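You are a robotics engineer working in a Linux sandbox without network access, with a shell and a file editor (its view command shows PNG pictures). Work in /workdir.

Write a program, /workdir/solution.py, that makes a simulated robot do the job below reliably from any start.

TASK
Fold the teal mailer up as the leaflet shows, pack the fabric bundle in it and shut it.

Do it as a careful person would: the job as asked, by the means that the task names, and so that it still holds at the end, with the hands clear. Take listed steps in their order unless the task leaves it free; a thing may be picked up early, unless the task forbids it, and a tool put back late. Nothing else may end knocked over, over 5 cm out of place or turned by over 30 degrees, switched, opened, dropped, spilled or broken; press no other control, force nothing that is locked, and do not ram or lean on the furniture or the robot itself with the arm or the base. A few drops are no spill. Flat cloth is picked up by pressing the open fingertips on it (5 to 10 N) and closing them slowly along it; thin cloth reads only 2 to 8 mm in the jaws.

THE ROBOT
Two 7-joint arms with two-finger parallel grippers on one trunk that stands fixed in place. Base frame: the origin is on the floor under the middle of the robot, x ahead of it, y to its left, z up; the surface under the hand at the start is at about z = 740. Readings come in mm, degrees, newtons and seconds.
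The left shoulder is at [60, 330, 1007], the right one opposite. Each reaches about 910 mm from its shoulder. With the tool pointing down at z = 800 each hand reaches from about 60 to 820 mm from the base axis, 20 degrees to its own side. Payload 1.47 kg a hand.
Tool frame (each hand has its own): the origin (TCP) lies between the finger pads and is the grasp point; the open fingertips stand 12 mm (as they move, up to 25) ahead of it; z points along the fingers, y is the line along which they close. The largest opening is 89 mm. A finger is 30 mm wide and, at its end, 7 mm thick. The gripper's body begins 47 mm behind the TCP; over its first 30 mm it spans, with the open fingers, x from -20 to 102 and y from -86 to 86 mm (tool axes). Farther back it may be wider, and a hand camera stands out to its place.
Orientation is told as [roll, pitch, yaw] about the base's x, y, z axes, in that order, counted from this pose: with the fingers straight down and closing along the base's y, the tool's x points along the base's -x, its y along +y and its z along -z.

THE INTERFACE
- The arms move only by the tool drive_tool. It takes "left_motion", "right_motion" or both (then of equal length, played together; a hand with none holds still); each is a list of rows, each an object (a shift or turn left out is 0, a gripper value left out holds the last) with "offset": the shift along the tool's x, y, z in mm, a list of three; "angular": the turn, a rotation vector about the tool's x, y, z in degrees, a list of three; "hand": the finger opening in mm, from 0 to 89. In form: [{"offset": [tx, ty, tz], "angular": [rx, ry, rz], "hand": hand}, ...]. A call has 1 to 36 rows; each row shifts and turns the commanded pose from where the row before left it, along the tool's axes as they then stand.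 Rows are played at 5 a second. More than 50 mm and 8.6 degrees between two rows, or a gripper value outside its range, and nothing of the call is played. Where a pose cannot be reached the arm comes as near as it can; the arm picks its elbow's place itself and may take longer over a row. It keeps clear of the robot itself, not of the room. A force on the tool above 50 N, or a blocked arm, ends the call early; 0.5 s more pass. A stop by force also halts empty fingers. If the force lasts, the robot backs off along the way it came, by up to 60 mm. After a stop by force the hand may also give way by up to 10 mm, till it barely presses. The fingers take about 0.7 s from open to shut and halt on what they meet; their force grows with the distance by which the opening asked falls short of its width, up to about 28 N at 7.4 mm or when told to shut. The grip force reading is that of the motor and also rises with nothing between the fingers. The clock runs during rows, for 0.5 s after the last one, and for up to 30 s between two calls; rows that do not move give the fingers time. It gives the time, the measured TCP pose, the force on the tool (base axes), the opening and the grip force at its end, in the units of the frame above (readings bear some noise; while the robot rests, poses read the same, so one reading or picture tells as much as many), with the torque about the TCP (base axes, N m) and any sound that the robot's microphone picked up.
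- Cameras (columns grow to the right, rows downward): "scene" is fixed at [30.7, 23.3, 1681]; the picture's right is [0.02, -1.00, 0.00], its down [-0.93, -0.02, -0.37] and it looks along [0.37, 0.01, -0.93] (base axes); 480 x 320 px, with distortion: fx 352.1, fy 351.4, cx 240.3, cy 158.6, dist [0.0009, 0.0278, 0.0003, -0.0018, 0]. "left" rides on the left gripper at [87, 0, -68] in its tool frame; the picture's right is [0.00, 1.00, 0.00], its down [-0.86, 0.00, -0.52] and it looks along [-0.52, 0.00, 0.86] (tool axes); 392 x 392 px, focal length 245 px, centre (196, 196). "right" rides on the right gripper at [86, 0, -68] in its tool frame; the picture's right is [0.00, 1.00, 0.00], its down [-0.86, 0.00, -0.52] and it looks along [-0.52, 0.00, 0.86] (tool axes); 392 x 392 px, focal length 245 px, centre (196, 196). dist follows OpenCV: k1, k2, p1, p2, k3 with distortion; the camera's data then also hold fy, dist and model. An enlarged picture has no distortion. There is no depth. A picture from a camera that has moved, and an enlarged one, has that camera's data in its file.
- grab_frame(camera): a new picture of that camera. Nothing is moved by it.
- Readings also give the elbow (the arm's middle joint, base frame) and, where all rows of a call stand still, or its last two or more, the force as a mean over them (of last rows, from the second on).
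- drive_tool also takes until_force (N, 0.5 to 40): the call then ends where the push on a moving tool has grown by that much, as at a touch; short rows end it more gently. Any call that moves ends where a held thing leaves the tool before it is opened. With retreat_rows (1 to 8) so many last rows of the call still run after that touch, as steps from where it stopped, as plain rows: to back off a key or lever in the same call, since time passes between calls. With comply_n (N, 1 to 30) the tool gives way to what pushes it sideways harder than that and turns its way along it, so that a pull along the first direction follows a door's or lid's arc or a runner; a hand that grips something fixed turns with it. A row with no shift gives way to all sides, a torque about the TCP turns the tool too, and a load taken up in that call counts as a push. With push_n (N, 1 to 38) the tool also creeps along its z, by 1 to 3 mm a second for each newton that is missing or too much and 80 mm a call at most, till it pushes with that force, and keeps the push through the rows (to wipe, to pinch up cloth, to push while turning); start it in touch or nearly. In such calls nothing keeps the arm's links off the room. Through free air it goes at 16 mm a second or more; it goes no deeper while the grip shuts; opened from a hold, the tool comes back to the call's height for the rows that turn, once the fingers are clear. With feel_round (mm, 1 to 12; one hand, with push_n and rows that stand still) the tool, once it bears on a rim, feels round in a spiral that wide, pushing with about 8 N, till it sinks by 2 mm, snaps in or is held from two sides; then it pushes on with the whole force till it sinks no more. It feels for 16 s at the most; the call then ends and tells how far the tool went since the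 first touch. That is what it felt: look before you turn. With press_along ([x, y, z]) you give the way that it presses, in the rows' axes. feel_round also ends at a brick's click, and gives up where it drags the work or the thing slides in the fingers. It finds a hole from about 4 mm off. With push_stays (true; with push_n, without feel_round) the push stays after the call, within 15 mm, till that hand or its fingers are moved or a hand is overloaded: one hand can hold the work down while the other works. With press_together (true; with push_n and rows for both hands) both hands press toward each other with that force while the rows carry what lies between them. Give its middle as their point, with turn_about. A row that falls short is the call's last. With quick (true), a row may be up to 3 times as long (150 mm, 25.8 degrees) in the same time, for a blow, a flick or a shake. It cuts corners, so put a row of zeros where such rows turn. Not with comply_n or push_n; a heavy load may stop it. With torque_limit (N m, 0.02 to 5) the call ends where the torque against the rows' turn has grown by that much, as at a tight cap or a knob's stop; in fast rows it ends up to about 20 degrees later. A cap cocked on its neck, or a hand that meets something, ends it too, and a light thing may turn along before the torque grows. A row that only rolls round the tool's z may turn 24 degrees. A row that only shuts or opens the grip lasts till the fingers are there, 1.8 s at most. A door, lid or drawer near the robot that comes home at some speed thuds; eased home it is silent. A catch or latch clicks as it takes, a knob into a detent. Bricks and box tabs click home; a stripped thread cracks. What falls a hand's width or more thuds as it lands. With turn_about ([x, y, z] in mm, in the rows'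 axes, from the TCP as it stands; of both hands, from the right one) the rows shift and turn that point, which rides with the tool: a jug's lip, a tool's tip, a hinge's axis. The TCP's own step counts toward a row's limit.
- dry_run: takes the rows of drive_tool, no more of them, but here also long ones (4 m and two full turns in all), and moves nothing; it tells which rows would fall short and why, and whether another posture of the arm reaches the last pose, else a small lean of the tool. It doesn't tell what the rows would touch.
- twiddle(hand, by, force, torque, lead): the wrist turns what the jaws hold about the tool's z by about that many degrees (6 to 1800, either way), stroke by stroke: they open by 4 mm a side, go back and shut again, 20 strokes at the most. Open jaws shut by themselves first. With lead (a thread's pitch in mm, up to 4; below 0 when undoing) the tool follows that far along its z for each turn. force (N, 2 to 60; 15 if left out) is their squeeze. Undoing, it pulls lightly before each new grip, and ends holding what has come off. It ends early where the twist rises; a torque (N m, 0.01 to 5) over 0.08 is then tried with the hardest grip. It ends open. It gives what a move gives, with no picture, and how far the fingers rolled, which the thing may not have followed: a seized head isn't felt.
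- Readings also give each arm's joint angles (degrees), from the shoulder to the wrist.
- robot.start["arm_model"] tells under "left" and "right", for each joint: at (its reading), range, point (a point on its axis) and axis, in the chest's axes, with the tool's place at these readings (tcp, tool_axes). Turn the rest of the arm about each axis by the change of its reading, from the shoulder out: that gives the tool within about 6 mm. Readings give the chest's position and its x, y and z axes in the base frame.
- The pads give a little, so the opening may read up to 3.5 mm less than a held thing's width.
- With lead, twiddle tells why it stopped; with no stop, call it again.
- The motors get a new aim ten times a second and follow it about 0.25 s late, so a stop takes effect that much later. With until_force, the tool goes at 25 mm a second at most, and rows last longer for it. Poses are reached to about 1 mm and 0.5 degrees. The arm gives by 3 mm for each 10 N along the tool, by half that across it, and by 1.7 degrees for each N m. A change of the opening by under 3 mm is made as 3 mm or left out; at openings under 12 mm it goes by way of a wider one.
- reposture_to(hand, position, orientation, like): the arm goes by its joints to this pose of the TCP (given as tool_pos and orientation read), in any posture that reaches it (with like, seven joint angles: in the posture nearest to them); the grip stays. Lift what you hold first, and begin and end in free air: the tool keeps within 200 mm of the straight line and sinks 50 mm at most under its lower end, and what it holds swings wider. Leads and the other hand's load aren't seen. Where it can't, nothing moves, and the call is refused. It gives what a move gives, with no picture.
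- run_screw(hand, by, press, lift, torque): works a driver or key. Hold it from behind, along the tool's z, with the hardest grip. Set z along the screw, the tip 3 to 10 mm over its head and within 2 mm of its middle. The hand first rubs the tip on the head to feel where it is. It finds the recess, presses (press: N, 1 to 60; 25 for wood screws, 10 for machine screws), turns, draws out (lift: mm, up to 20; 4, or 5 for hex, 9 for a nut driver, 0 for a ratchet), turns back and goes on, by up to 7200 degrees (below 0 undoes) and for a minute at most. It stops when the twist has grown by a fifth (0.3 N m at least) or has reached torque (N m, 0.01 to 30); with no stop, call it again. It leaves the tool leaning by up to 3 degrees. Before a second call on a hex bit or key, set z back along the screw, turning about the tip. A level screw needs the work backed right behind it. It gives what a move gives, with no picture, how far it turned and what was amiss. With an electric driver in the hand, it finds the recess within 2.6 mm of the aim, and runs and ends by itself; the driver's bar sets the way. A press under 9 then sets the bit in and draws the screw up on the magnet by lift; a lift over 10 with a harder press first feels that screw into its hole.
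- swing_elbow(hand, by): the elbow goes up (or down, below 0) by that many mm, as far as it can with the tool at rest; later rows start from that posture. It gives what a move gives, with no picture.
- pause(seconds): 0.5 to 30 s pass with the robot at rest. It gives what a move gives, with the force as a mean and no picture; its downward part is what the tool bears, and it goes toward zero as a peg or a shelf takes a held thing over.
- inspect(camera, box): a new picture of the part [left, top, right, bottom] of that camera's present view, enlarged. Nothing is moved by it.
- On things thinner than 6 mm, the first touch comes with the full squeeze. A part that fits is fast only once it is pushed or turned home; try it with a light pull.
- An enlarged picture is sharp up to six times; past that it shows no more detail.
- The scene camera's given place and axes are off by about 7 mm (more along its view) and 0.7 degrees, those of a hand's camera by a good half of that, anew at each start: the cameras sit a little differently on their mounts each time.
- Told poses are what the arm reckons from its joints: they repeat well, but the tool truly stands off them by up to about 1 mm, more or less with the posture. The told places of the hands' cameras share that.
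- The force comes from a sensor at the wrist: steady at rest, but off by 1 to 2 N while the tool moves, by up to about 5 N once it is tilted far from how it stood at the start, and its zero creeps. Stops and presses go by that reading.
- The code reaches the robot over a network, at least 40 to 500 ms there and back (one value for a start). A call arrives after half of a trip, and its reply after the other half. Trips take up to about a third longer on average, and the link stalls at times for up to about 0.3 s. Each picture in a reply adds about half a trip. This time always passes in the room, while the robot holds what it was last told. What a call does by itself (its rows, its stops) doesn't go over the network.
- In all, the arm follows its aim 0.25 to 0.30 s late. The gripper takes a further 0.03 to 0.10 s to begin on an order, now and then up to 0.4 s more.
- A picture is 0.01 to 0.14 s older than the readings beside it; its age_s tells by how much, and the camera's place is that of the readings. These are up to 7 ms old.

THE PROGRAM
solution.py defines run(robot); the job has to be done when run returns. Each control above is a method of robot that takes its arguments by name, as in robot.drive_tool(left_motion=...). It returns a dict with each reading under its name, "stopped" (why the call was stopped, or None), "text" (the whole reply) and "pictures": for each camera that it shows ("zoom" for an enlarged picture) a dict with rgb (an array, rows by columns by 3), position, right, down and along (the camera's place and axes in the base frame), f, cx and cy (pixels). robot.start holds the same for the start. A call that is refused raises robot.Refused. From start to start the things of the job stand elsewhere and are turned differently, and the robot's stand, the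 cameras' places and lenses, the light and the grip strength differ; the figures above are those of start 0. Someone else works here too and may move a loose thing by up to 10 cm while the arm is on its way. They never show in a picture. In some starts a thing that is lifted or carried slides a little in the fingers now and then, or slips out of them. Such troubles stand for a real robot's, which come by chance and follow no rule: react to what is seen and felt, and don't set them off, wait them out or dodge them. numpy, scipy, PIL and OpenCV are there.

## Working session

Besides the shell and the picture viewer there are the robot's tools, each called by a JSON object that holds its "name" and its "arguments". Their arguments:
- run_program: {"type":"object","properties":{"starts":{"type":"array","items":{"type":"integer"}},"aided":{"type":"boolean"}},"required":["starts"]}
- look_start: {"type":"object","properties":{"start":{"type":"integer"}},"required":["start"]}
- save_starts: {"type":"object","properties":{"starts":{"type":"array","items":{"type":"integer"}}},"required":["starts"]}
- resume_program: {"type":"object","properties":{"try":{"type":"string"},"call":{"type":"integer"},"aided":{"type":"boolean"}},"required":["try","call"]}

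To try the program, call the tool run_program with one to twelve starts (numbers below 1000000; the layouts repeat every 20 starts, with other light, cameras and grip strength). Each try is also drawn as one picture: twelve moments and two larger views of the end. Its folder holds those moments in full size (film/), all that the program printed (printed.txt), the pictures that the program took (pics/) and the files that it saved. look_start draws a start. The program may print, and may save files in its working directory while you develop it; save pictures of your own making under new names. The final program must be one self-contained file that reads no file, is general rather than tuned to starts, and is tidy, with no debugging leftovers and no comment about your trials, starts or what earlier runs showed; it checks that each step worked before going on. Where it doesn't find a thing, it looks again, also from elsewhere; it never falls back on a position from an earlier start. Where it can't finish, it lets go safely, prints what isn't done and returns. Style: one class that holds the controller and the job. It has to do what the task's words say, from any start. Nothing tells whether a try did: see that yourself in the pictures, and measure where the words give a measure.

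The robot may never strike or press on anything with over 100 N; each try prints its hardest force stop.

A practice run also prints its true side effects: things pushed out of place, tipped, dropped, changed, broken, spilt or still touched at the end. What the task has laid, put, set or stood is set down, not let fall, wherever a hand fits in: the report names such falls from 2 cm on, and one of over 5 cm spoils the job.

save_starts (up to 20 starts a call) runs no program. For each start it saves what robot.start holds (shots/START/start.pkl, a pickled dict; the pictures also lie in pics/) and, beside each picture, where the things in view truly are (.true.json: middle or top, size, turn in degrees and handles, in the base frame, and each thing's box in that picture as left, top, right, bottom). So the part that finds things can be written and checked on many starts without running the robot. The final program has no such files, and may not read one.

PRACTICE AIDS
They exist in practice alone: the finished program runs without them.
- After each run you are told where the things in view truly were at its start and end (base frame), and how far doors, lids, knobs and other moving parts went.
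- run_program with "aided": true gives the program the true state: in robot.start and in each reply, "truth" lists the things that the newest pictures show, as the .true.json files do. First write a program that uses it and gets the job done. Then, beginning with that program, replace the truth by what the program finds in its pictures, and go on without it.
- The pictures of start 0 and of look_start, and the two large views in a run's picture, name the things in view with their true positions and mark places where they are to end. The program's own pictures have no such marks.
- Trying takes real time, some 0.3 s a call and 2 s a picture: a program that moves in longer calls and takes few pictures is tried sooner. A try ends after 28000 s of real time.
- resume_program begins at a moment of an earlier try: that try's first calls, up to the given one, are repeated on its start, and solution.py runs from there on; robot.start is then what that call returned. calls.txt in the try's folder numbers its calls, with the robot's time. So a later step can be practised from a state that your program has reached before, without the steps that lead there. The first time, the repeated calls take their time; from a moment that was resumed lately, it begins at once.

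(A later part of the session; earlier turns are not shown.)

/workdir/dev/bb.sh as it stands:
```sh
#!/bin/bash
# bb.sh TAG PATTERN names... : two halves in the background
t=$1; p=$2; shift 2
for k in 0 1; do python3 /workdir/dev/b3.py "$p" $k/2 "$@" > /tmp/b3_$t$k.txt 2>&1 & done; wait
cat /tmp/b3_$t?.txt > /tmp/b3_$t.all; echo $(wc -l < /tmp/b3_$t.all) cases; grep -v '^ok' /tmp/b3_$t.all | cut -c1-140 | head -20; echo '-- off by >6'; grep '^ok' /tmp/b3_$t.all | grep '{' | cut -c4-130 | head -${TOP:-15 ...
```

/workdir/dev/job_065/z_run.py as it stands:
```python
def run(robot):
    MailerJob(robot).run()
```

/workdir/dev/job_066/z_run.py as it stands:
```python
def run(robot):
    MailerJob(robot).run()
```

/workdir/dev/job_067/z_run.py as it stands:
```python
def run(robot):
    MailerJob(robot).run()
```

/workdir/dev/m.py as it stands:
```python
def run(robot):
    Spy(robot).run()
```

```bash
cd /workdir; time python3 dev/rp.py 067_start106 2>&1 | tail -14 | cut -c1-200
```

```text
roll the left wall in ['220', '221'] [364.3   0.6   0.5] match 0.91 FW=87 BW=91 L=-0 T=0 LW=0 RW=0
raise the right wall ['245', '246'] [364.9   3.6   1.4] match 0.88 FW=87 BW=90 L=-1 T=0 LW=0 RW=0
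roll the right wall in ['264', '265'] [365.    2.1   0.9] match 0.90 FW=87 BW=90 L=-1 T=0 LW=0 RW=0
fold the tuck ['279', '280'] [365.1   2.6   1.1] match 0.91 FW=88 BW=91 L=-2 T=48 LW=0 RW=0
fold the right wing ['291', '292'] [365.3   2.    1.1] match 0.93 FW=88 BW=91 L=-3 T=48 LW=0 RW=83
fold the left wing ['305', '306'] [365.3   2.9   0.8] match 0.91 FW=89 BW=90 L=-2 T=48 LW=84 RW=83
lean the lid back ['315', '316'] [365.2   3.3   0.7] match 0.85 FW=89 BW=87 L=-12 T=33 LW=84 RW=83
pack the bundle ['337', '338'] [368.7   4.    0.3] match 0.86 FW=89 BW=86 L=-12 T=33 LW=84 RW=83
bend the tuck again ['347', '348'] [368.6   3.9   0.3] match 0.93 FW=90 BW=87 L=-13 T=29 LW=84 RW=83
bend the tuck again ['354', '355'] [377.8   2.9   0.4] match 0.95 FW=90 BW=91 L=8 T=54 LW=84 RW=83
lower the lid ['376', '377'] [450.8   2.4   0.9] match 0.97 FW=92 BW=92 L=55 T=-5 LW=84 RW=83
shut the lid ['380', '381'] [449.5   1.8   0.7] match 0.97 FW=91 BW=92 L=56 T=-7 LW=84 RW=83
shut the lid [] [449.5   1.8   0.7] match 0.97 FW=91 BW=92 L=56 T=-7 LW=84 RW=83
tape differs: left []
real	1m37.336s
user	1m38.111s
sys	0m1.217s
```

```bash
cd /workdir; time dev/bb.sh b '066_*' lay raise crease draw 'fold the back' carry 'fold the right' 'fold the left' square roll
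```

```text
168 cases
-- off by >6
 neg 066_61 raise_the_front_wall False 0.90 177 0.7 L+2 T+nan {'BW': 8}
 neg 066_61 crease_the_front_wal False 0.70 622 0.9 L+0 T+0 {'FW': -17, 'BW': 9, 'F': 9}
 pos 066_61 raise_the_left_wall True 0.85 0 2.1 L-2 T-1 {'LIW': 7}
 neg 066_61 roll_the_left_wall_i False 0.93 0 0.6 L-0 T-1 {'LWT': -6}
 pos 066_61 raise_the_right_wall True 0.89 0 0.3 L-2 T-1 {'RWT': -7, 'RIW': 7}
 neg 066_61 roll_the_right_wall_ False 0.89 0 0.2 L-2 T-1 {'RWT': -7, 'RIW': 7}
 neg 066_69 raise_the_front_wall False 0.90 248 0.7 L+3 T+nan {'BW': 9}
 neg 066_69 fold_the_back_wall False 0.83 0 2.8 L+nan T+nan {'FW': -6}
 pos 066_69 raise_the_left_wall True 0.82 374 1.5 L-1 T-1 {'LIW': 6}
 neg 066_69 roll_the_left_wall_i False 0.91 0 2.3 L+3 T-1 {'LFE': 6, 'LWT': -6}
 neg 066_75 raise_the_front_wall False 0.89 3 1.8 L+3 T+nan {'BW': 11}
 neg 066_75 crease_the_front_wal False 0.70 420 0.8 L-0 T+0 {'FW': -17, 'BW': 10, 'LFE': -12, 'F': 9}
 neg 066_75 fold_the_back_wall False 0.87 0 2.9 L-0 T+nan {'FW': -6}
 neg 066_75 roll_the_left_wall_i False 0.92 0 0.2 L+1 T-1 {'LFE': 6}
 neg 066_63 raise_the_front_wall False 0.85 41 2.6 L+1 T+nan {'BW': 13}
real	4m29.736s
user	8m51.588s
sys	0m1.227s
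```

```bash
cd /workdir; cat mk.sh; ./mk.sh; cp solution.py dev/final_068.py; rm -rf dev/job_068; cp -r job dev/job_068; awk 'length>120{print FILENAME": "FNR": "length}' solution.py; wc -l solution.py; python3 -m pyflakes solution.py 2>&1 | head; grep -n '#' solution.py | cut -c1-150
```

```text
#!/bin/bash
# mk.sh dev -> development build; mk.sh -> final build
cd /workdir
python3 - "$1" <<'P'
import sys,glob
parts=[open(f).read().strip('\n') for f in sorted(glob.glob('job/[a-y]_*.py'))]
text=parts[0]+'\n\n\n'+'\n\n'.join(parts[1:])+'\n\n\n'
text+=open('dev/spy.py').read()+open('dev/m.py').read() if sys.argv[1]=='dev' else open('job/z_run.py').read()
open('solution.py','w').write(text)
P
python3 -m py_compile solution.py
1317 solution.py
python3.13: No module named pyflakes
295:    # Moving the hands
385:                # Card that slides out of the jaws and the brief jolt of a touch are part of folding, so carry on.
496:    # Seeing
695:            worked = unsure = ['tuck']  # Work on the lid or on its tuck may move both.
737:    # Making room
778:        goal[0] += np.clip(goal[0] - self.place[0], 0, 8)  # The blank lags behind the fingers.
804:    # Front and back walls
930:    # Ears and side walls
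974:        # The hands come and go on a slant, which keeps the rear one between the lid and the leaflet.
1054:    # Tuck and wings
1124:    # Packing and shutting
1248:    # The job
```

{"name": "run_program", "arguments": {"starts": [121,123,126,129,134,135,137,138,139,124,125,133]}}

```text
start 121: the program ran to its end; ended at 843 s after 329 calls; force stops 0; side effects: none; picture: runs/068_start121/film.png
truly, at the start (base frame, mm): teal mailer middle [352.0, 102.0, 741.0], turned -91.0 degrees; fabric bundle middle [412.0, -163.0, 755.0], turned 81.0 degrees; teal mailer inside top [356.0, 102.0, 743.0], turned -91.0 degrees; teal mailer left back ear middle [432.0, 223.0, 741.0], turned to 0.0 degrees (shut 90.0, open 0.0); teal mailer left lid wing middle [510.0, 207.0, 741.0], turned to 0.0 degrees (shut 90.0, open 0.0); teal mailer left inner wall middle [357.0, 282.0, 741.0], turned to 0.0 degrees (shut 90.0, open 0.0); teal mailer left wall top middle [356.0, 256.0, 741.0], turned to 0.0 degrees (shut 90.0, open 0.0); teal mailer left outer wall middle [356.0, 229.0, 741.0], turned to 0.0 degrees (shut 90.0, open 0.0); teal mailer right back ear middle [425.0, -23.0, 741.0], turned to 0.0 degrees (shut 90.0, open 0.0); teal mailer right inner wall middle [348.0, -78.0, 741.0], turned to 0.0 degrees (shut 90.0, open 0.0); teal mailer right wall top middle [348.0, -52.0, 741.0], turned to 0.0 degrees (shut 90.0, open 0.0); teal mailer right lid wing middle [504.0, -11.0, 741.0], turned to 0.0 degrees (shut 90.0, open 0.0); leaflet middle [703.0, 189.0, 873.0], turned -83.0 degrees; teal mailer right outer wall middle [349.0, -25.0, 741.0], turned to 0.0 degrees (shut 90.0, open 0.0); teal mailer back wall middle [430.0, 100.0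, 741.0], turned to -0.0 degrees (shut 90.0, open 0.0); teal mailer left front ear middle [279.0, 227.0, 741.0], turned to -0.0 degrees (shut 90.0, open 0.0)
truly, at the end (base frame, mm): teal mailer left wall top middle [370.0, 100.0, 789.0], turned to 89.0 degrees (shut 90.0, open 0.0); teal mailer left lid wing middle [370.0, 92.0, 769.0], turned to 88.6 degrees (shut 90.0, open 0.0); teal mailer right wall top middle [369.0, -101.0, 789.0], turned to 86.4 degrees (shut 90.0, open 0.0); teal mailer left outer wall middle [370.0, 103.0, 765.0], turned to 89.4 degrees (shut 90.0, open 0.0); teal mailer left inner wall middle [370.0, 96.0, 766.0], turned to 90.2 degrees (shut 90.0, open 0.0); teal mailer lid middle [370.0, 0.0, 786.0], turned to 90.9 degrees (shut 90.0, open 0.0); teal mailer right lid wing middle [369.0, -93.0, 769.0], turned to 88.6 degrees (shut 90.0, open 0.0); teal mailer right inner wall middle [369.0, -97.0, 766.0], turned to 92.7 degrees (shut 90.0, open 0.0); teal mailer right outer wall middle [369.0, -104.0, 765.0], turned to 89.4 degrees (shut 90.0, open 0.0); teal mailer back wall middle [423.0, -1.0, 765.0], turned to 91.6 degrees (shut 90.0, open 0.0); teal mailer front wall middle [315.0, 0.0, 765.0], turned to 88.9 degrees (shut 90.0, open 0.0); teal mailer tuck flap middle [318.0, 0.0, 764.0], turned to 88.5 degrees (shut 90.0, open 0.0); leaflet middle [703.0, 189.0, 873.0], turned -83.0 degrees
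truly, parts that move: teal mailer left back ear turns from 90 (shut) to 0 (open) degrees: 0 at the start, -56.3 to 121.7 on the way, 89.4 at the end; teal mailer left lid wing turns from 90 (shut) to 0 (open) degrees: 0 at the start, 0 to 88.6 on the way, 88.6 at the end; teal mailer left inner wall turns from 90 (shut) to 0 (open) degrees: 0 at the start, 0 to 109.3 on the way, 90.2 at the end; teal mailer left wall top turns from 90 (shut) to 0 (open) degrees: 0 at the start, 0 to 90.4 on the way, 89 at the end; teal mailer left outer wall turns from 90 (shut) to 0 (open) degrees: 0 at the start, 0 to 90.6 on the way, 89.4 at the end; teal mailer right back ear turns from 90 (shut) to 0 (open) degrees: 0 at the start, -56.3 to 119.1 on the way, 89.5 at the end; teal mailer right inner wall turns from 90 (shut) to 0 (open) degrees: 0 at the start, 0 to 109.8 on the way, 92.7 at the end; teal mailer right wall top turns from 90 (shut) to 0 (open) degrees: 0 at the start, -0.4 to 87.5 on the way, 86.4 at the end
The mailer is folded, packed and shut.

start 123: the program ran to its end; ended at 806 s after 320 calls; force stops 1, the hardest at 50 N; side effects: none; picture: runs/068_start123/film.png
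truly, at the start (base frame, mm): teal mailer middle [351.0, 117.0, 741.0], turned -124.0 degrees; fabric bundle middle [409.0, -164.0, 755.0], turned 4.0 degrees; teal mailer inside top [354.0, 114.0, 743.0], turned -124.0 degrees; teal mailer right lid wing middle [417.0, -61.0, 741.0], turned to 0.0 degrees (shut 90.0, open 0.0); teal mailer tuck flap middle [537.0, -11.0, 741.0], turned to -0.0 degrees (shut 90.0, open 0.0); teal mailer right back ear middle [344.0, -28.0, 741.0], turned to 0.0 degrees (shut 90.0, open 0.0); teal mailer lid middle [477.0, 30.0, 741.0], turned to -0.0 degrees (shut 90.0, open 0.0); teal mailer back wall middle [415.0, 73.0, 741.0], turned to -0.0 degrees (shut 90.0, open 0.0); teal mailer left outer wall middle [423.0, 221.0, 741.0], turned to 0.0 degrees (shut 90.0, open 0.0); teal mailer left wall top middle [438.0, 243.0, 741.0], turned to 0.0 degrees (shut 90.0, open 0.0); teal mailer right outer wall middle [279.0, 12.0, 741.0], turned to 0.0 degrees (shut 90.0, open 0.0); teal mailer left front ear middle [358.0, 261.0, 741.0], turned to -0.0 degrees (shut 90.0, open 0.0); teal mailer right wall top middle [264.0, -10.0, 741.0], turned to 0.0 degrees (shut 90.0, open 0.0); teal mailer left inner wall middle [453.0, 265.0, 741.0], turned to 0.0 degrees (shut 90.0, open 0.0); teal mailer right inner wall middle [249.0, -32.0, 741.0], turned to 0.0 degrees (shut 90.0, open 0.0); leaflet middle [714.0, 35.0, 873.0], turned -104.0 degrees
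truly, at the end (base frame, mm): teal mailer left wall top middle [371.0, 98.0, 789.0], turned to 85.1 degrees (shut 90.0, open 0.0); teal mailer right wall top middle [377.0, -102.0, 789.0], turned to 88.1 degrees (shut 90.0, open 0.0); teal mailer left lid wing middle [370.0, 91.0, 769.0], turned to 88.6 degrees (shut 90.0, open 0.0); teal mailer left inner wall middle [371.0, 95.0, 766.0], turned to 94.0 degrees (shut 90.0, open 0.0); teal mailer left outer wall middle [370.0, 102.0, 765.0], turned to 89.4 degrees (shut 90.0, open 0.0); teal mailer lid middle [374.0, -2.0, 786.0], turned to 91.2 degrees (shut 90.0, open 0.0); teal mailer right lid wing middle [376.0, -94.0, 769.0], turned to 88.6 degrees (shut 90.0, open 0.0); teal mailer right outer wall middle [377.0, -105.0, 765.0], turned to 89.4 degrees (shut 90.0, open 0.0); teal mailer right inner wall middle [377.0, -98.0, 766.0], turned to 91.0 degrees (shut 90.0, open 0.0); teal mailer back wall middle [427.0, 0.0, 765.0], turned to 91.3 degrees (shut 90.0, open 0.0); teal mailer front wall middle [319.0, -3.0, 765.0], turned to 89.2 degrees (shut 90.0, open 0.0); teal mailer tuck flap middle [322.0, -4.0, 764.0], turned to 88.3 degrees (shut 90.0, open 0.0); leaflet middle [714.0, 35.0, 873.0], turned -104.0 degrees
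truly, parts that move: teal mailer right lid wing turns from 90 (shut) to 0 (open) degrees: 0 at the start, 0 to 88.6 on the way, 88.6 at the end; teal mailer tuck flap turns from 90 (shut) to 0 (open) degrees: -0 at the start, -0.7 to 114.5 on the way, 88.3 at the end; teal mailer right back ear turns from 90 (shut) to 0 (open) degrees: 0 at the start, -64.7 to 117.8 on the way, 89.4 at the end; teal mailer lid turns from 90 (shut) to 0 (open) degrees: -0 at the start, -18.3 to 91.2 on the way, 91.2 at the end; teal mailer back wall turns from 90 (shut) to 0 (open) degrees: -0 at the start, -0 to 159.7 on the way, 91.3 at the end; teal mailer left outer wall turns from 90 (shut) to 0 (open) degrees: 0 at the start, 0 to 90.6 on the way, 89.4 at the end; teal mailer left wall top turns from 90 (shut) to 0 (open) degrees: 0 at the start, 0 to 85.9 on the way, 85.1 at the end; teal mailer right outer wall turns from 90 (shut) to 0 (open) degrees: 0 at the start, -0.5 to 90.6 on the way, 89.4 at the end
The mailer is folded, packed and shut.

start 126: the program ran to its end; ended at 781 s after 324 calls; force stops 0; side effects: none; picture: runs/068_start126/film.png
truly, at the start (base frame, mm): teal mailer middle [442.0, 117.0, 741.0], turned -90.0 degrees; fabric bundle middle [401.0, -162.0, 755.0], turned 103.0 degrees; teal mailer inside top [446.0, 117.0, 743.0], turned -90.0 degrees; teal mailer right inner wall middle [441.0, -63.0, 741.0], turned to 0.0 degrees (shut 90.0, open 0.0); teal mailer right wall top middle [441.0, -37.0, 741.0], turned to 0.0 degrees (shut 90.0, open 0.0); teal mailer left outer wall middle [442.0, 244.0, 741.0], turned to 0.0 degrees (shut 90.0, open 0.0); teal mailer right outer wall middle [441.0, -10.0, 741.0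], turned to 0.0 degrees (shut 90.0, open 0.0); teal mailer left front ear middle [366.0, 241.0, 741.0], turned to -0.0 degrees (shut 90.0, open 0.0); teal mailer left wall top middle [442.0, 271.0, 741.0], turned to 0.0 degrees (shut 90.0, open 0.0); teal mailer right back ear middle [517.0, -6.0, 741.0], turned to 0.0 degrees (shut 90.0, open 0.0); teal mailer front wall middle [364.0, 117.0, 741.0], turned to 0.0 degrees (shut 90.0, open 0.0); teal mailer left inner wall middle [442.0, 297.0, 741.0], turned to 0.0 degrees (shut 90.0, open 0.0); teal mailer right front ear middle [365.0, -6.0, 741.0], turned to -0.0 degrees (shut 90.0, open 0.0); teal mailer left back ear middle [518.0, 240.0, 741.0], turned to 0.0 degrees (shut 90.0, open 0.0); teal mailer back wall middle [519.0, 117.0, 741.0], turned to -0.0 degrees (shut 90.0, open 0.0); teal mailer right lid wing middle [596.0, 8.0, 741.0], turned to 0.0 degrees (shut 90.0, open 0.0)
truly, at the end (base frame, mm): teal mailer inside top [376.0, 0.0, 743.0], turned -89.0 degrees; teal mailer left wall top middle [370.0, 100.0, 789.0], turned to 86.1 degrees (shut 90.0, open 0.0); teal mailer left lid wing middle [369.0, 92.0, 769.0], turned to 88.6 degrees (shut 90.0, open 0.0); teal mailer right wall top middle [374.0, -101.0, 789.0], turned to 89.4 degrees (shut 90.0, open 0.0); teal mailer left outer wall middle [369.0, 103.0, 765.0], turned to 89.4 degrees (shut 90.0, open 0.0); teal mailer left inner wall middle [370.0, 96.0, 766.0], turned to 93.0 degrees (shut 90.0, open 0.0); teal mailer lid middle [372.0, -1.0, 786.0], turned to 91.1 degrees (shut 90.0, open 0.0); teal mailer right lid wing middle [373.0, -92.0, 769.0], turned to 90.2 degrees (shut 90.0, open 0.0); teal mailer right outer wall middle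 [374.0, -104.0, 765.0], turned to 89.4 degrees (shut 90.0, open 0.0); teal mailer right inner wall middle [374.0, -97.0, 766.0], turned to 89.7 degrees (shut 90.0, open 0.0); teal mailer back wall middle [425.0, 1.0, 765.0], turned to 91.4 degrees (shut 90.0, open 0.0); teal mailer front wall middle [317.0, -2.0, 765.0], turned to 89.1 degrees (shut 90.0, open 0.0); teal mailer tuck flap middle [320.0, -2.0, 764.0], turned to 88.3 degrees (shut 90.0, open 0.0); leaflet middle [791.0, 158.0, 873.0], turned -92.0 degrees
truly, parts that move: teal mailer right inner wall turns from 90 (shut) to 0 (open) degrees: 0 at the start, 0 to 101.3 on the way, 89.7 at the end; teal mailer right wall top turns from 90 (shut) to 0 (open) degrees: 0 at the start, -0.4 to 89.7 on the way, 89.4 at the end; teal mailer left outer wall turns from 90 (shut) to 0 (open) degrees: 0 at the start, 0 to 90.6 on the way, 89.4 at the end; teal mailer right outer wall turns from 90 (shut) to 0 (open) degrees: 0 at the start, -0.7 to 90.6 on the way, 89.4 at the end; teal mailer left front ear turns from 90 (shut) to 0 (open) degrees: -0 at the start, -69.7 to 148.9 on the way, 89.4 at the end; teal mailer left wall top turns from 90 (shut) to 0 (open) degrees: 0 at the start, 0 to 87.5 on the way, 86.1 at the end; teal mailer right back ear turns from 90 (shut) to 0 (open) degrees: 0 at the start, -55.3 to 121.4 on the way, 89.4 at the end; teal mailer front wall turns from 90 (shut) to 0 (open) degrees: 0 at the start, -0.1 to 158.3 on the way, 89.1 at the end
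The mailer is folded, packed and shut.

start 129: the program ran to its end; ended at 765 s after 312 calls; force stops 0; side effects: none; picture: runs/068_start129/film.png
truly, at the start (base frame, mm): teal mailer middle [334.0, 140.0, 741.0], turned -72.0 degrees; fabric bundle middle [457.0, -162.0, 755.0], turned -6.0 degrees; teal mailer inside top [338.0, 142.0, 743.0], turned -72.0 degrees; teal mailer right inner wall middle [388.0, -31.0, 741.0], turned to 0.0 degrees (shut 90.0, open 0.0); teal mailer right wall top middle [380.0, -6.0, 741.0], turned to 0.0 degrees (shut 90.0, open 0.0); teal mailer right outer wall middle [372.0, 19.0, 741.0], turned to 0.0 degrees (shut 90.0, open 0.0); teal mailer right back ear middle [444.0, 46.0, 741.0], turned to 0.0 degrees (shut 90.0, open 0.0); teal mailer right front ear middle [299.0, 0.0, 741.0], turned to -0.0 degrees (shut 90.0, open 0.0); teal mailer right lid wing middle [515.0, 83.0, 741.0], turned to 0.0 degrees (shut 90.0, open 0.0); teal mailer left back ear middle [370.0, 281.0, 741.0], turned to 0.0 degrees (shut 90.0, open 0.0); leaflet middle [705.0, 73.0, 873.0], turned -102.0 degrees; teal mailer left lid wing middle [449.0, 291.0, 741.0], turned to 0.0 degrees (shut 90.0, open 0.0); teal mailer left outer wall middle [296.0, 261.0, 741.0], turned to 0.0 degrees (shut 90.0, open 0.0); teal mailer left wall top middle [288.0, 287.0, 741.0], turned to 0.0 degrees (shut 90.0, open 0.0); teal mailer back wall middle [408.0, 164.0, 741.0], turned to -0.0 degrees (shut 90.0, open 0.0); teal mailer left inner wall middle [280.0, 312.0, 741.0], turned to 0.0 degrees (shut 90.0, open 0.0)
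truly, at the end (base frame, mm): teal mailer inside top [370.0, 2.0, 743.0], turned -90.0 degrees; teal mailer left wall top middle [365.0, 102.0, 789.0], turned to 89.7 degrees (shut 90.0, open 0.0); teal mailer left lid wing middle [365.0, 94.0, 769.0], turned to 88.6 degrees (shut 90.0, open 0.0); teal mailer right wall top middle [366.0, -98.0, 789.0], turned to 88.3 degrees (shut 90.0, open 0.0); teal mailer left outer wall middle [365.0, 105.0, 765.0], turned to 89.4 degrees (shut 90.0, open 0.0); teal mailer left inner wall middle [365.0, 98.0, 766.0], turned to 89.5 degrees (shut 90.0, open 0.0); teal mailer lid middle [366.0, 2.0, 786.0], turned to 90.9 degrees (shut 90.0, open 0.0); teal mailer right lid wing middle [366.0, -91.0, 769.0], turned to 88.6 degrees (shut 90.0, open 0.0); teal mailer right outer wall middle [366.0, -102.0, 765.0], turned to 89.4 degrees (shut 90.0, open 0.0); teal mailer right inner wall middle [366.0, -95.0, 766.0], turned to 90.8 degrees (shut 90.0, open 0.0); teal mailer back wall middle [419.0, 2.0, 765.0], turned to 91.6 degrees (shut 90.0, open 0.0); teal mailer front wall middle [311.0, 2.0, 765.0], turned to 88.9 degrees (shut 90.0, open 0.0); teal mailer tuck flap middle [314.0, 1.0, 764.0], turned to 88.6 degrees (shut 90.0, open 0.0); leaflet middle [705.0, 73.0, 873.0], turned -102.0 degrees
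truly, parts that move: teal mailer right inner wall turns from 90 (shut) to 0 (open) degrees: 0 at the start, 0 to 101.9 on the way, 90.8 at the end; teal mailer right wall top turns from 90 (shut) to 0 (open) degrees: 0 at the start, -0.4 to 88.3 on the way, 88.3 at the end; teal mailer right outer wall turns from 90 (shut) to 0 (open) degrees: 0 at the start, -0.5 to 90.6 on the way, 89.4 at the end; teal mailer right back ear turns from 90 (shut) to 0 (open) degrees: 0 at the start, -62.3 to 118.4 on the way, 89.4 at the end; teal mailer right front ear turns from 90 (shut) to 0 (open) degrees: -0 at the start, -67 to 152 on the way, 89.4 at the end; teal mailer right lid wing turns from 90 (shut) to 0 (open) degrees: 0 at the start, 0 to 88.6 on the way, 88.6 at the end; teal mailer left back ear turns from 90 (shut) to 0 (open) degrees: 0 at the start, -62.3 to 118.5 on the way, 89.4 at the end; teal mailer left lid wing turns from 90 (shut) to 0 (open) degrees: 0 at the start, 0 to 88.6 on the way, 88.6 at the end
The mailer is folded, packed and shut.

start 134: the program ran to its end; ended at 784 s after 325 calls; force stops 0; side effects: none; picture: runs/068_start134/film.png
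truly, at the start (base frame, mm): teal mailer middle [391.0, 93.0, 741.0], turned -93.0 degrees; fabric bundle middle [498.0, -133.0, 755.0], turned 166.0 degrees; teal mailer inside top [395.0, 93.0, 743.0], turned -93.0 degrees; teal mailer right inner wall middle [382.0, -87.0, 741.0], turned to 0.0 degrees (shut 90.0, open 0.0); teal mailer right back ear middle [461.0, -34.0, 741.0], turned to 0.0 degrees (shut 90.0, open 0.0); teal mailer right wall top middle [383.0, -60.0, 741.0], turned to 0.0 degrees (shut 90.0, open 0.0); teal mailer right outer wall middle [385.0, -34.0, 741.0], turned to 0.0 degrees (shut 90.0, open 0.0); teal mailer right lid wing middle [540.0, -24.0, 741.0], turned to 0.0 degrees (shut 90.0, open 0.0); teal mailer left lid wing middle [552.0, 194.0, 741.0], turned to 0.0 degrees (shut 90.0, open 0.0); teal mailer left back ear middle [474.0, 212.0, 741.0], turned to 0.0 degrees (shut 90.0, open 0.0); teal mailer right front ear middle [309.0, -26.0, 741.0], turned to -0.0 degrees (shut 90.0, open 0.0); teal mailer left inner wall middle [401.0, 273.0, 741.0], turned to 0.0 degrees (shut 90.0, open 0.0); teal mailer left wall top middle [400.0, 247.0, 741.0], turned to 0.0 degrees (shut 90.0, open 0.0); teal mailer left outer wall middle [398.0, 220.0, 741.0], turned to 0.0 degrees (shut 90.0, open 0.0); teal mailer back wall middle [469.0, 89.0, 741.0], turned to -0.0 degrees (shut 90.0, open 0.0); leaflet middle [797.0, 184.0, 873.0], turned -86.0 degrees
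truly, at the end (base frame, mm): teal mailer inside top [371.0, 0.0, 743.0], turned -90.0 degrees; teal mailer left wall top middle [367.0, 101.0, 789.0], turned to 88.3 degrees (shut 90.0, open 0.0); teal mailer left lid wing middle [367.0, 93.0, 769.0], turned to 88.6 degrees (shut 90.0, open 0.0); teal mailer right wall top middle [368.0, -100.0, 789.0], turned to 88.0 degrees (shut 90.0, open 0.0); teal mailer left outer wall middle [367.0, 104.0, 765.0], turned to 89.4 degrees (shut 90.0, open 0.0); teal mailer left inner wall middle [367.0, 97.0, 766.0], turned to 90.8 degrees (shut 90.0, open 0.0); teal mailer lid middle [368.0, 0.0, 786.0], turned to 91.2 degrees (shut 90.0, open 0.0); teal mailer right lid wing middle [368.0, -92.0, 769.0], turned to 88.6 degrees (shut 90.0, open 0.0); teal mailer right outer wall middle [368.0, -103.0, 765.0], turned to 89.4 degrees (shut 90.0, open 0.0); teal mailer right inner wall middle [368.0, -96.0, 766.0], turned to 91.1 degrees (shut 90.0, open 0.0); teal mailer back wall middle [421.0, 1.0, 765.0], turned to 91.3 degrees (shut 90.0, open 0.0); teal mailer front wall middle [313.0, 0.0, 765.0], turned to 89.2 degrees (shut 90.0, open 0.0); teal mailer tuck flap middle [316.0, 0.0, 764.0], turned to 88.2 degrees (shut 90.0, open 0.0); leaflet middle [797.0, 184.0, 873.0], turned -86.0 degrees
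truly, parts that move: teal mailer right inner wall turns from 90 (shut) to 0 (open) degrees: 0 at the start, 0 to 109.7 on the way, 91.1 at the end; teal mailer right back ear turns from 90 (shut) to 0 (open) degrees: 0 at the start, -57.9 to 118.6 on the way, 89.5 at the end; teal mailer right wall top turns from 90 (shut) to 0 (open) degrees: 0 at the start, -0.4 to 89.5 on the way, 88 at the end; teal mailer right outer wall turns from 90 (shut) to 0 (open) degrees: 0 at the start, -0.8 to 90.6 on the way, 89.4 at the end; teal mailer right lid wing turns from 90 (shut) to 0 (open) degrees: 0 at the start, 0 to 88.6 on the way, 88.6 at the end; teal mailer left lid wing turns from 90 (shut) to 0 (open) degrees: 0 at the start, 0 to 88.6 on the way, 88.6 at the end; teal mailer left back ear turns from 90 (shut) to 0 (open) degrees: 0 at the start, -57.9 to 120 on the way, 89.4 at the end; teal mailer right front ear turns from 90 (shut) to 0 (open) degrees: -0 at the start, -69.1 to 152.5 on the way, 89.4 at the end
The mailer is folded, packed and shut.

start 135: the program ran to its end; ended at 757 s after 314 calls; force stops 0; side effects: none; picture: runs/068_start135/film.png
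truly, at the start (base frame, mm): teal mailer middle [398.0, 80.0, 741.0], turned -92.0 degrees; fabric bundle middle [529.0, -235.0, 755.0], turned 160.0 degrees; teal mailer inside top [402.0, 80.0, 743.0], turned -92.0 degrees; teal mailer left outer wall middle [402.0, 207.0, 741.0], turned to 0.0 degrees (shut 90.0, open 0.0); teal mailer left back ear middle [478.0, 201.0, 741.0], turned to 0.0 degrees (shut 90.0, open 0.0); teal mailer left wall top middle [403.0, 234.0, 741.0], turned to 0.0 degrees (shut 90.0, open 0.0); teal mailer back wall middle [475.0, 78.0, 741.0], turned to -0.0 degrees (shut 90.0, open 0.0); teal mailer left inner wall middle [403.0, 260.0, 741.0], turned to 0.0 degrees (shut 90.0, open 0.0); teal mailer left front ear middle [325.0, 206.0, 741.0], turned to -0.0 degrees (shut 90.0, open 0.0); teal mailer left lid wing middle [556.0, 184.0, 741.0], turned to 0.0 degrees (shut 90.0, open 0.0); teal mailer front wall middle [320.0, 83.0, 741.0], turned to 0.0 degrees (shut 90.0, open 0.0); teal mailer lid middle [551.0, 75.0, 741.0], turned to -0.0 degrees (shut 90.0, open 0.0); teal mailer right inner wall middle [392.0, -100.0, 741.0], turned to 0.0 degrees (shut 90.0, open 0.0); teal mailer right wall top middle [393.0, -74.0, 741.0], turned to 0.0 degrees (shut 90.0, open 0.0); teal mailer right outer wall middle [394.0, -47.0, 741.0], turned to 0.0 degrees (shut 90.0, open 0.0); teal mailer right back ear middle [470.0, -45.0, 741.0], turned to 0.0 degrees (shut 90.0, open 0.0)
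truly, at the end (base frame, mm): teal mailer inside top [376.0, 1.0, 743.0], turned -88.0 degrees; teal mailer left wall top middle [368.0, 101.0, 789.0], turned to 88.2 degrees (shut 90.0, open 0.0); teal mailer right wall top middle [375.0, -99.0, 789.0], turned to 88.9 degrees (shut 90.0, open 0.0); teal mailer left lid wing middle [368.0, 93.0, 769.0], turned to 88.6 degrees (shut 90.0, open 0.0); teal mailer left outer wall middle [368.0, 105.0, 765.0], turned to 89.4 degrees (shut 90.0, open 0.0); teal mailer left inner wall middle [368.0, 97.0, 766.0], turned to 90.9 degrees (shut 90.0, open 0.0); teal mailer lid middle [372.0, 1.0, 786.0], turned to 91.0 degrees (shut 90.0, open 0.0); teal mailer right lid wing middle [374.0, -91.0, 769.0], turned to 88.6 degrees (shut 90.0, open 0.0); teal mailer right outer wall middle [375.0, -102.0, 765.0], turned to 89.4 degrees (shut 90.0, open 0.0); teal mailer right inner wall middle [375.0, -95.0, 766.0], turned to 90.2 degrees (shut 90.0, open 0.0); teal mailer back wall middle [425.0, 3.0, 765.0], turned to 91.5 degrees (shut 90.0, open 0.0); teal mailer front wall middle [317.0, -1.0, 765.0], turned to 89.0 degrees (shut 90.0, open 0.0); teal mailer tuck flap middle [320.0, -1.0, 764.0], turned to 88.5 degrees (shut 90.0, open 0.0); leaflet middle [779.0, 83.0, 873.0], turned -101.0 degrees
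truly, parts that move: teal mailer left outer wall turns from 90 (shut) to 0 (open) degrees: 0 at the start, 0 to 90.6 on the way, 89.4 at the end; teal mailer left back ear turns from 90 (shut) to 0 (open) degrees: 0 at the start, -71.6 to 119.7 on the way, 89.4 at the end; teal mailer left wall top turns from 90 (shut) to 0 (open) degrees: 0 at the start, 0 to 89.7 on the way, 88.2 at the end; teal mailer back wall turns from 90 (shut) to 0 (open) degrees: -0 at the start, -0 to 161.3 on the way, 91.5 at the end; teal mailer left inner wall turns from 90 (shut) to 0 (open) degrees: 0 at the start, 0 to 109.9 on the way, 90.9 at the end; teal mailer left front ear turns from 90 (shut) to 0 (open) degrees: -0 at the start, -69.9 to 149.4 on the way, 89.4 at the end; teal mailer left lid wing turns from 90 (shut) to 0 (open) degrees: 0 at the start, 0 to 88.6 on the way, 88.6 at the end; teal mailer front wall turns from 90 (shut) to 0 (open) degrees: 0 at the start, -0.1 to 158.3 on the way, 89 at the end
The mailer is folded, packed and shut.

start 137: the program ran to its end; ended at 872 s after 332 calls; force stops 2, the hardest at 50 N; side effects: none; picture: runs/068_start137/film.png
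truly, at the start (base frame, mm): teal mailer middle [344.0, 84.0, 741.0], turned -103.0 degrees; fabric bundle middle [563.0, -151.0, 755.0], turned -169.0 degrees; teal mailer inside top [348.0, 83.0, 743.0], turned -103.0 degrees; teal mailer right lid wing middle [470.0, -58.0, 741.0], turned to 0.0 degrees (shut 90.0, open 0.0); teal mailer right back ear middle [390.0, -54.0, 741.0], turned to 0.0 degrees (shut 90.0, open 0.0); teal mailer left back ear middle [446.0, 186.0, 741.0], turned to 0.0 degrees (shut 90.0, open 0.0); teal mailer left outer wall middle [373.0, 207.0, 741.0], turned to 0.0 degrees (shut 90.0, open 0.0); teal mailer left wall top middle [379.0, 233.0, 741.0], turned to 0.0 degrees (shut 90.0, open 0.0); teal mailer left lid wing middle [520.0, 154.0, 741.0], turned to 0.0 degrees (shut 90.0, open 0.0); teal mailer left inner wall middle [385.0, 259.0, 741.0], turned to 0.0 degrees (shut 90.0, open 0.0); teal mailer back wall middle [419.0, 66.0, 741.0], turned to -0.0 degrees (shut 90.0, open 0.0); teal mailer right inner wall middle [302.0, -92.0, 741.0], turned to 0.0 degrees (shut 90.0, open 0.0); teal mailer right wall top middle [308.0, -66.0, 741.0], turned to 0.0 degrees (shut 90.0, open 0.0); teal mailer right outer wall middle [314.0, -40.0, 741.0], turned to 0.0 degrees (shut 90.0, open 0.0); teal mailer lid middle [493.0, 48.0, 741.0], turned to -0.0 degrees (shut 90.0, open 0.0); teal mailer left front ear middle [298.0, 221.0, 741.0], turned to -0.0 degrees (shut 90.0, open 0.0)
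truly, at the end (base frame, mm): teal mailer inside top [373.0, -1.0, 743.0], turned -90.0 degrees; teal mailer left wall top middle [369.0, 99.0, 789.0], turned to 90.4 degrees (shut 90.0, open 0.0); teal mailer left lid wing middle [368.0, 90.0, 769.0], turned to 93.0 degrees (shut 90.0, open 0.0); teal mailer right wall top middle [370.0, -102.0, 789.0], turned to 88.5 degrees (shut 90.0, open 0.0); teal mailer left outer wall middle [369.0, 102.0, 765.0], turned to 89.4 degrees (shut 90.0, open 0.0); teal mailer left inner wall middle [369.0, 95.0, 765.0], turned to 88.8 degrees (shut 90.0, open 0.0); teal mailer lid middle [370.0, -1.0, 786.0], turned to 91.1 degrees (shut 90.0, open 0.0); teal mailer right lid wing middle [369.0, -93.0, 769.0], turned to 92.5 degrees (shut 90.0, open 0.0); teal mailer right outer wall middle [370.0, -105.0, 765.0], turned to 89.4 degrees (shut 90.0, open 0.0); teal mailer right inner wall middle [370.0, -98.0, 766.0], turned to 90.7 degrees (shut 90.0, open 0.0); teal mailer back wall middle [423.0, -1.0, 765.0], turned to 91.4 degrees (shut 90.0, open 0.0); teal mailer front wall middle [315.0, -2.0, 765.0], turned to 89.1 degrees (shut 90.0, open 0.0); leaflet middle [753.0, 128.0, 873.0], turned -85.0 degrees
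truly, parts that move: teal mailer right lid wing turns from 90 (shut) to 0 (open) degrees: 0 at the start, 0 to 165.9 on the way, 92.5 at the end; teal mailer right back ear turns from 90 (shut) to 0 (open) degrees: 0 at the start, -71.4 to 119.2 on the way, 89.5 at the end; teal mailer left back ear turns from 90 (shut) to 0 (open) degrees: 0 at the start, -71.4 to 120.5 on the way, 89.4 at the end; teal mailer left outer wall turns from 90 (shut) to 0 (open) degrees: 0 at the start, 0 to 90.6 on the way, 89.4 at the end; teal mailer left wall top turns from 90 (shut) to 0 (open) degrees: 0 at the start, 0 to 92.5 on the way, 90.4 at the end; teal mailer left lid wing turns from 90 (shut) to 0 (open) degrees: 0 at the start, 0 to 167.2 on the way, 93 at the end; teal mailer left inner wall turns from 90 (shut) to 0 (open) degrees: 0 at the start, 0 to 109.5 on the way, 88.8 at the end; teal mailer back wall turns from 90 (shut) to 0 (open) degrees: -0 at the start, -0 to 161.2 on the way, 91.4 at the end
The mailer is folded, packed and shut.

start 138: the program ran to its end; ended at 751 s after 302 calls; force stops 0; side effects: none; picture: runs/068_start138/film.png
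truly, at the start (base frame, mm): teal mailer middle [338.0, -8.0, 741.0], turned -107.0 degrees; fabric bundle middle [490.0, -317.0, 755.0], turned 32.0 degrees; teal mailer inside top [341.0, -10.0, 743.0], turned -107.0 degrees; teal mailer left back ear middle [447.0, 86.0, 741.0], turned to 0.0 degrees (shut 90.0, open 0.0); teal mailer left outer wall middle [376.0, 113.0, 741.0], turned to 0.0 degrees (shut 90.0, open 0.0); teal mailer left wall top middle [384.0, 138.0, 741.0], turned to 0.0 degrees (shut 90.0, open 0.0); teal mailer left lid wing middle [518.0, 49.0, 741.0], turned to 0.0 degrees (shut 90.0, open 0.0); teal mailer left inner wall middle [392.0, 163.0, 741.0], turned to 0.0 degrees (shut 90.0, open 0.0); teal mailer back wall middle [412.0, -32.0, 741.0], turned to -0.0 degrees (shut 90.0, open 0.0); teal mailer left front ear middle [302.0, 132.0, 741.0], turned to -0.0 degrees (shut 90.0, open 0.0); teal mailer lid middle [484.0, -55.0, 741.0], turned to -0.0 degrees (shut 90.0, open 0.0); teal mailer tuck flap middle [553.0, -76.0, 741.0], turned to -0.0 degrees (shut 90.0, open 0.0); teal mailer front wall middle [264.0, 15.0, 741.0], turned to 0.0 degrees (shut 90.0, open 0.0); teal mailer right lid wing middle [453.0, -159.0, 741.0], turned to 0.0 degrees (shut 90.0, open 0.0); teal mailer right back ear middle [373.0, -149.0, 741.0], turned to 0.0 degrees (shut 90.0, open 0.0); teal mailer right outer wall middle [299.0, -130.0, 741.0], turned to 0.0 degrees (shut 90.0, open 0.0)
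truly, at the end (base frame, mm): teal mailer inside top [376.0, -2.0, 743.0], turned -90.0 degrees; teal mailer left wall top middle [372.0, 98.0, 789.0], turned to 88.6 degrees (shut 90.0, open 0.0); teal mailer left lid wing middle [372.0, 90.0, 769.0], turned to 89.2 degrees (shut 90.0, open 0.0); teal mailer right wall top middle [373.0, -103.0, 789.0], turned to 87.8 degrees (shut 90.0, open 0.0); teal mailer left outer wall middle [372.0, 101.0, 765.0], turned to 89.4 degrees (shut 90.0, open 0.0); teal mailer left inner wall middle [372.0, 94.0, 766.0], turned to 90.5 degrees (shut 90.0, open 0.0); teal mailer lid middle [373.0, -2.0, 786.0], turned to 91.1 degrees (shut 90.0, open 0.0); teal mailer right lid wing middle [372.0, -95.0, 769.0], turned to 88.6 degrees (shut 90.0, open 0.0); teal mailer right outer wall middle [373.0, -106.0, 765.0], turned to 89.4 degrees (shut 90.0, open 0.0); teal mailer right inner wall middle [373.0, -99.0, 766.0], turned to 91.3 degrees (shut 90.0, open 0.0); teal mailer back wall middle [426.0, -2.0, 765.0], turned to 91.4 degrees (shut 90.0, open 0.0); teal mailer front wall middle [318.0, -3.0, 765.0], turned to 89.1 degrees (shut 90.0, open 0.0); teal mailer tuck flap middle [321.0, -3.0, 764.0], turned to 88.3 degrees (shut 90.0, open 0.0); leaflet middle [804.0, 66.0, 873.0], turned -91.0 degrees
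truly, parts that move: teal mailer left back ear turns from 90 (shut) to 0 (open) degrees: 0 at the start, -49.8 to 121 on the way, 89.4 at the end; teal mailer left outer wall turns from 90 (shut) to 0 (open) degrees: 0 at the start, 0 to 90.6 on the way, 89.4 at the end; teal mailer left wall top turns from 90 (shut) to 0 (open) degrees: 0 at the start, 0 to 90.2 on the way, 88.6 at the end; teal mailer left lid wing turns from 90 (shut) to 0 (open) degrees: 0 at the start, 0 to 89.3 on the way, 89.2 at the end; teal mailer left inner wall turns from 90 (shut) to 0 (open) degrees: 0 at the start, 0 to 108.8 on the way, 90.5 at the end; teal mailer back wall turns from 90 (shut) to 0 (open) degrees: -0 at the start, -0 to 155.4 on the way, 91.4 at the end; teal mailer left front ear turns from 90 (shut) to 0 (open) degrees: -0 at the start, -72.8 to 149 on the way, 89.4 at the end; teal mailer lid turns from 90 (shut) to 0 (open) degrees: -0 at the start, -19.8 to 91.1 on the way, 91.1 at the end
The mailer is folded, packed and shut.

start 139: the program ran to its end; ended at 871 s after 323 calls; force stops 0; side effects: none; picture: runs/068_start139/film.png
truly, at the start (base frame, mm): teal mailer middle [361.0, 239.0, 741.0], turned -126.0 degrees; fabric bundle middle [351.0, -84.0, 755.0], turned -120.0 degrees; teal mailer inside top [364.0, 237.0, 743.0], turned -126.0 degrees; teal mailer right lid wing middle [422.0, 60.0, 741.0], turned to 0.0 degrees (shut 90.0, open 0.0); teal mailer tuck flap middle [543.0, 106.0, 741.0], turned to -0.0 degrees (shut 90.0, open 0.0); teal mailer lid middle [485.0, 149.0, 741.0], turned to -0.0 degrees (shut 90.0, open 0.0); teal mailer right back ear middle [350.0, 95.0, 741.0], turned to 0.0 degrees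 (shut 90.0, open 0.0); teal mailer back wall middle [424.0, 193.0, 741.0], turned to -0.0 degrees (shut 90.0, open 0.0); teal mailer left front ear middle [372.0, 384.0, 741.0], turned to -0.0 degrees (shut 90.0, open 0.0); teal mailer left outer wall middle [436.0, 342.0, 741.0], turned to 0.0 degrees (shut 90.0, open 0.0); teal mailer left wall top middle [452.0, 364.0, 741.0], turned to 0.0 degrees (shut 90.0, open 0.0); teal mailer front wall middle [299.0, 285.0, 741.0], turned to 0.0 degrees (shut 90.0, open 0.0); teal mailer left inner wall middle [467.0, 385.0, 741.0], turned to 0.0 degrees (shut 90.0, open 0.0); teal mailer right outer wall middle [286.0, 137.0, 741.0], turned to 0.0 degrees (shut 90.0, open 0.0); teal mailer right wall top middle [270.0, 115.0, 741.0], turned to 0.0 degrees (shut 90.0, open 0.0); teal mailer left back ear middle [495.0, 294.0, 741.0], turned to 0.0 degrees (shut 90.0, open 0.0)
truly, at the end (base frame, mm): teal mailer left wall top middle [366.0, 99.0, 789.0], turned to 86.8 degrees (shut 90.0, open 0.0); teal mailer right wall top middle [371.0, -101.0, 789.0], turned to 88.4 degrees (shut 90.0, open 0.0); teal mailer left lid wing middle [365.0, 90.0, 769.0], turned to 93.0 degrees (shut 90.0, open 0.0); teal mailer left outer wall middle [366.0, 103.0, 765.0], turned to 89.4 degrees (shut 90.0, open 0.0); teal mailer left inner wall middle [366.0, 95.0, 766.0], turned to 92.3 degrees (shut 90.0, open 0.0); teal mailer lid middle [369.0, -1.0, 786.0], turned to 90.9 degrees (shut 90.0, open 0.0); teal mailer right lid wing middle [370.0, -93.0, 769.0], turned to 88.6 degrees (shut 90.0, open 0.0); teal mailer right outer wall middle [371.0, -104.0, 765.0], turned to 89.4 degrees (shut 90.0, open 0.0); teal mailer right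 inner wall middle [371.0, -97.0, 766.0], turned to 90.7 degrees (shut 90.0, open 0.0); teal mailer back wall middle [422.0, 0.0, 765.0], turned to 91.6 degrees (shut 90.0, open 0.0); teal mailer front wall middle [314.0, -2.0, 765.0], turned to 88.9 degrees (shut 90.0, open 0.0); teal mailer tuck flap middle [317.0, -3.0, 764.0], turned to 88.5 degrees (shut 90.0, open 0.0); leaflet middle [762.0, 208.0, 873.0], turned -92.0 degrees
truly, parts that move: teal mailer right lid wing turns from 90 (shut) to 0 (open) degrees: 0 at the start, 0 to 88.6 on the way, 88.6 at the end; teal mailer tuck flap turns from 90 (shut) to 0 (open) degrees: -0 at the start, -0.6 to 115.2 on the way, 88.5 at the end; teal mailer lid turns from 90 (shut) to 0 (open) degrees: -0 at the start, -18 to 90.9 on the way, 90.9 at the end; teal mailer right back ear turns from 90 (shut) to 0 (open) degrees: 0 at the start, -71.8 to 119.9 on the way, 89.4 at the end; teal mailer back wall turns from 90 (shut) to 0 (open) degrees: -0 at the start, -0 to 161.3 on the way, 91.6 at the end; teal mailer left front ear turns from 90 (shut) to 0 (open) degrees: -0 at the start, -67.8 to 153.5 on the way, 89.4 at the end; teal mailer left outer wall turns from 90 (shut) to 0 (open) degrees: 0 at the start, 0 to 90.6 on the way, 89.4 at the end; teal mailer left wall top turns from 90 (shut) to 0 (open) degrees: 0 at the start, 0 to 88.3 on the way, 86.8 at the end
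The mailer is folded, packed and shut.

start 124: the program ran to its end; ended at 797 s after 324 calls; force stops 1, the hardest at 50 N; side effects: none; picture: runs/068_start124/film.png
truly, at the start (base frame, mm): teal mailer middle [326.0, 35.0, 741.0], turned -91.0 degrees; fabric bundle middle [427.0, -255.0, 755.0], turned -76.0 degrees; teal mailer inside top [330.0, 35.0, 743.0], turned -91.0 degrees; teal mailer right lid wing middle [479.0, -78.0, 741.0], turned to 0.0 degrees (shut 90.0, open 0.0); teal mailer right back ear middle [400.0, -90.0, 741.0], turned to 0.0 degrees (shut 90.0, open 0.0); teal mailer right inner wall middle [322.0, -146.0, 741.0], turned to 0.0 degrees (shut 90.0, open 0.0); teal mailer right wall top middle [323.0, -119.0, 741.0], turned to 0.0 degrees (shut 90.0, open 0.0); teal mailer right outer wall middle [323.0, -92.0, 741.0], turned to 0.0 degrees (shut 90.0, open 0.0); teal mailer left back ear middle [406.0, 156.0, 741.0], turned to 0.0 degrees (shut 90.0, open 0.0); teal mailer left outer wall middle [330.0, 162.0, 741.0], turned to 0.0 degrees (shut 90.0, open 0.0); teal mailer left wall top middle [330.0, 188.0, 741.0], turned to 0.0 degrees (shut 90.0, open 0.0); teal mailer left inner wall middle [331.0, 215.0, 741.0], turned to 0.0 degrees (shut 90.0, open 0.0); teal mailer back wall middle [404.0, 33.0, 741.0], turned to -0.0 degrees (shut 90.0, open 0.0); teal mailer left lid wing middle [484.0, 140.0, 741.0], turned to 0.0 degrees (shut 90.0, open 0.0); teal mailer left front ear middle [253.0, 160.0, 741.0], turned to -0.0 degrees (shut 90.0, open 0.0); teal mailer lid middle [480.0, 31.0, 741.0], turned to -0.0 degrees (shut 90.0, open 0.0)
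truly, at the end (base frame, mm): teal mailer inside top [373.0, -2.0, 743.0], turned -89.0 degrees; teal mailer left wall top middle [368.0, 98.0, 789.0], turned to 87.3 degrees (shut 90.0, open 0.0); teal mailer right wall top middle [371.0, -102.0, 789.0], turned to 86.7 degrees (shut 90.0, open 0.0); teal mailer left lid wing middle [367.0, 90.0, 769.0], turned to 88.6 degrees (shut 90.0, open 0.0); teal mailer left outer wall middle [368.0, 102.0, 765.0], turned to 89.4 degrees (shut 90.0, open 0.0); teal mailer left inner wall middle [368.0, 94.0, 766.0], turned to 91.8 degrees (shut 90.0, open 0.0); teal mailer lid middle [370.0, -2.0, 786.0], turned to 91.1 degrees (shut 90.0, open 0.0); teal mailer right lid wing middle [370.0, -94.0, 769.0], turned to 88.6 degrees (shut 90.0, open 0.0); teal mailer right outer wall middle [371.0, -105.0, 765.0], turned to 89.4 degrees (shut 90.0, open 0.0); teal mailer right inner wall middle [371.0, -98.0, 766.0], turned to 92.4 degrees (shut 90.0, open 0.0); teal mailer back wall middle [423.0, -1.0, 765.0], turned to 91.5 degrees (shut 90.0, open 0.0); teal mailer front wall middle [315.0, -3.0, 765.0], turned to 89.0 degrees (shut 90.0, open 0.0); teal mailer tuck flap middle [318.0, -3.0, 764.0], turned to 88.4 degrees (shut 90.0, open 0.0); leaflet middle [776.0, 17.0, 873.0], turned -77.0 degrees
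truly, parts that move: teal mailer right lid wing turns from 90 (shut) to 0 (open) degrees: 0 at the start, 0 to 88.6 on the way, 88.6 at the end; teal mailer right back ear turns from 90 (shut) to 0 (open) degrees: 0 at the start, -73.3 to 118.3 on the way, 89.5 at the end; teal mailer right inner wall turns from 90 (shut) to 0 (open) degrees: 0 at the start, 0 to 108.8 on the way, 92.4 at the end; teal mailer right wall top turns from 90 (shut) to 0 (open) degrees: 0 at the start, -0.4 to 87.9 on the way, 86.7 at the end; teal mailer right outer wall turns from 90 (shut) to 0 (open) degrees: 0 at the start, -0.7 to 90.6 on the way, 89.4 at the end; teal mailer left back ear turns from 90 (shut) to 0 (open) degrees: 0 at the start, -73.3 to 119 on the way, 89.4 at the end; teal mailer left outer wall turns from 90 (shut) to 0 (open) degrees: 0 at the start, 0 to 90.6 on the way, 89.4 at the end; teal mailer left wall top turns from 90 (shut) to 0 (open) degrees: 0 at the start, 0 to 88.7 on the way, 87.3 at the end
The mailer is folded, packed and shut.

start 125: the program ran to its end; ended at 815 s after 319 calls; force stops 0; side effects: none; picture: runs/068_start125/film.png
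truly, at the start (base frame, mm): teal mailer middle [333.0, 139.0, 741.0], turned -100.0 degrees; fabric bundle middle [367.0, -167.0, 755.0], turned 56.0 degrees; teal mailer inside top [337.0, 139.0, 743.0], turned -100.0 degrees; teal mailer right lid wing middle [468.0, 6.0, 741.0], turned to 0.0 degrees (shut 90.0, open 0.0); teal mailer right back ear middle [388.0, 5.0, 741.0], turned to 0.0 degrees (shut 90.0, open 0.0); teal mailer right inner wall middle [304.0, -38.0, 741.0], turned to 0.0 degrees (shut 90.0, open 0.0); teal mailer right wall top middle [308.0, -12.0, 741.0], turned to 0.0 degrees (shut 90.0, open 0.0); teal mailer right outer wall middle [312.0, 14.0, 741.0], turned to 0.0 degrees (shut 90.0, open 0.0); teal mailer lid middle [485.0, 114.0, 741.0], turned to -0.0 degrees (shut 90.0, open 0.0); teal mailer tuck flap middle [556.0, 102.0, 741.0], turned to -0.0 degrees (shut 90.0, open 0.0); teal mailer back wall middle [410.0, 126.0, 741.0], turned to -0.0 degrees (shut 90.0, open 0.0); teal mailer left back ear middle [429.0, 248.0, 741.0], turned to 0.0 degrees (shut 90.0, open 0.0); teal mailer left outer wall middle [354.0, 265.0, 741.0], turned to 0.0 degrees (shut 90.0, open 0.0); teal mailer left wall top middle [359.0, 291.0, 741.0], turned to 0.0 degrees (shut 90.0, open 0.0); teal mailer left inner wall middle [363.0, 317.0, 741.0], turned to 0.0 degrees (shut 90.0, open 0.0); teal mailer right front ear middle [238.0, 30.0, 741.0], turned to -0.0 degrees (shut 90.0, open 0.0)
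truly, at the end (base frame, mm): teal mailer inside top [377.0, 0.0, 743.0], turned -90.0 degrees; teal mailer left wall top middle [373.0, 101.0, 789.0], turned to 89.7 degrees (shut 90.0, open 0.0); teal mailer left lid wing middle [373.0, 93.0, 769.0], turned to 88.9 degrees (shut 90.0, open 0.0); teal mailer right wall top middle [373.0, -100.0, 788.0], turned to 91.0 degrees (shut 90.0, open 0.0); teal mailer left outer wall middle [373.0, 104.0, 765.0], turned to 89.4 degrees (shut 90.0, open 0.0); teal mailer left inner wall middle [373.0, 97.0, 766.0], turned to 89.4 degrees (shut 90.0, open 0.0); teal mailer lid middle [374.0, 0.0, 786.0], turned to 91.1 degrees (shut 90.0, open 0.0); teal mailer right lid wing middle [373.0, -92.0, 769.0], turned to 88.6 degrees (shut 90.0, open 0.0); teal mailer right outer wall middle [373.0, -103.0, 765.0], turned to 89.4 degrees (shut 90.0, open 0.0); teal mailer right inner wall middle [373.0, -96.0, 765.0], turned to 88.1 degrees (shut 90.0, open 0.0); teal mailer back wall middle [427.0, 0.0, 765.0], turned to 91.4 degrees (shut 90.0, open 0.0); teal mailer front wall middle [319.0, 0.0, 765.0], turned to 89.1 degrees (shut 90.0, open 0.0); leaflet middle [738.0, 133.0, 873.0], turned -82.0 degrees
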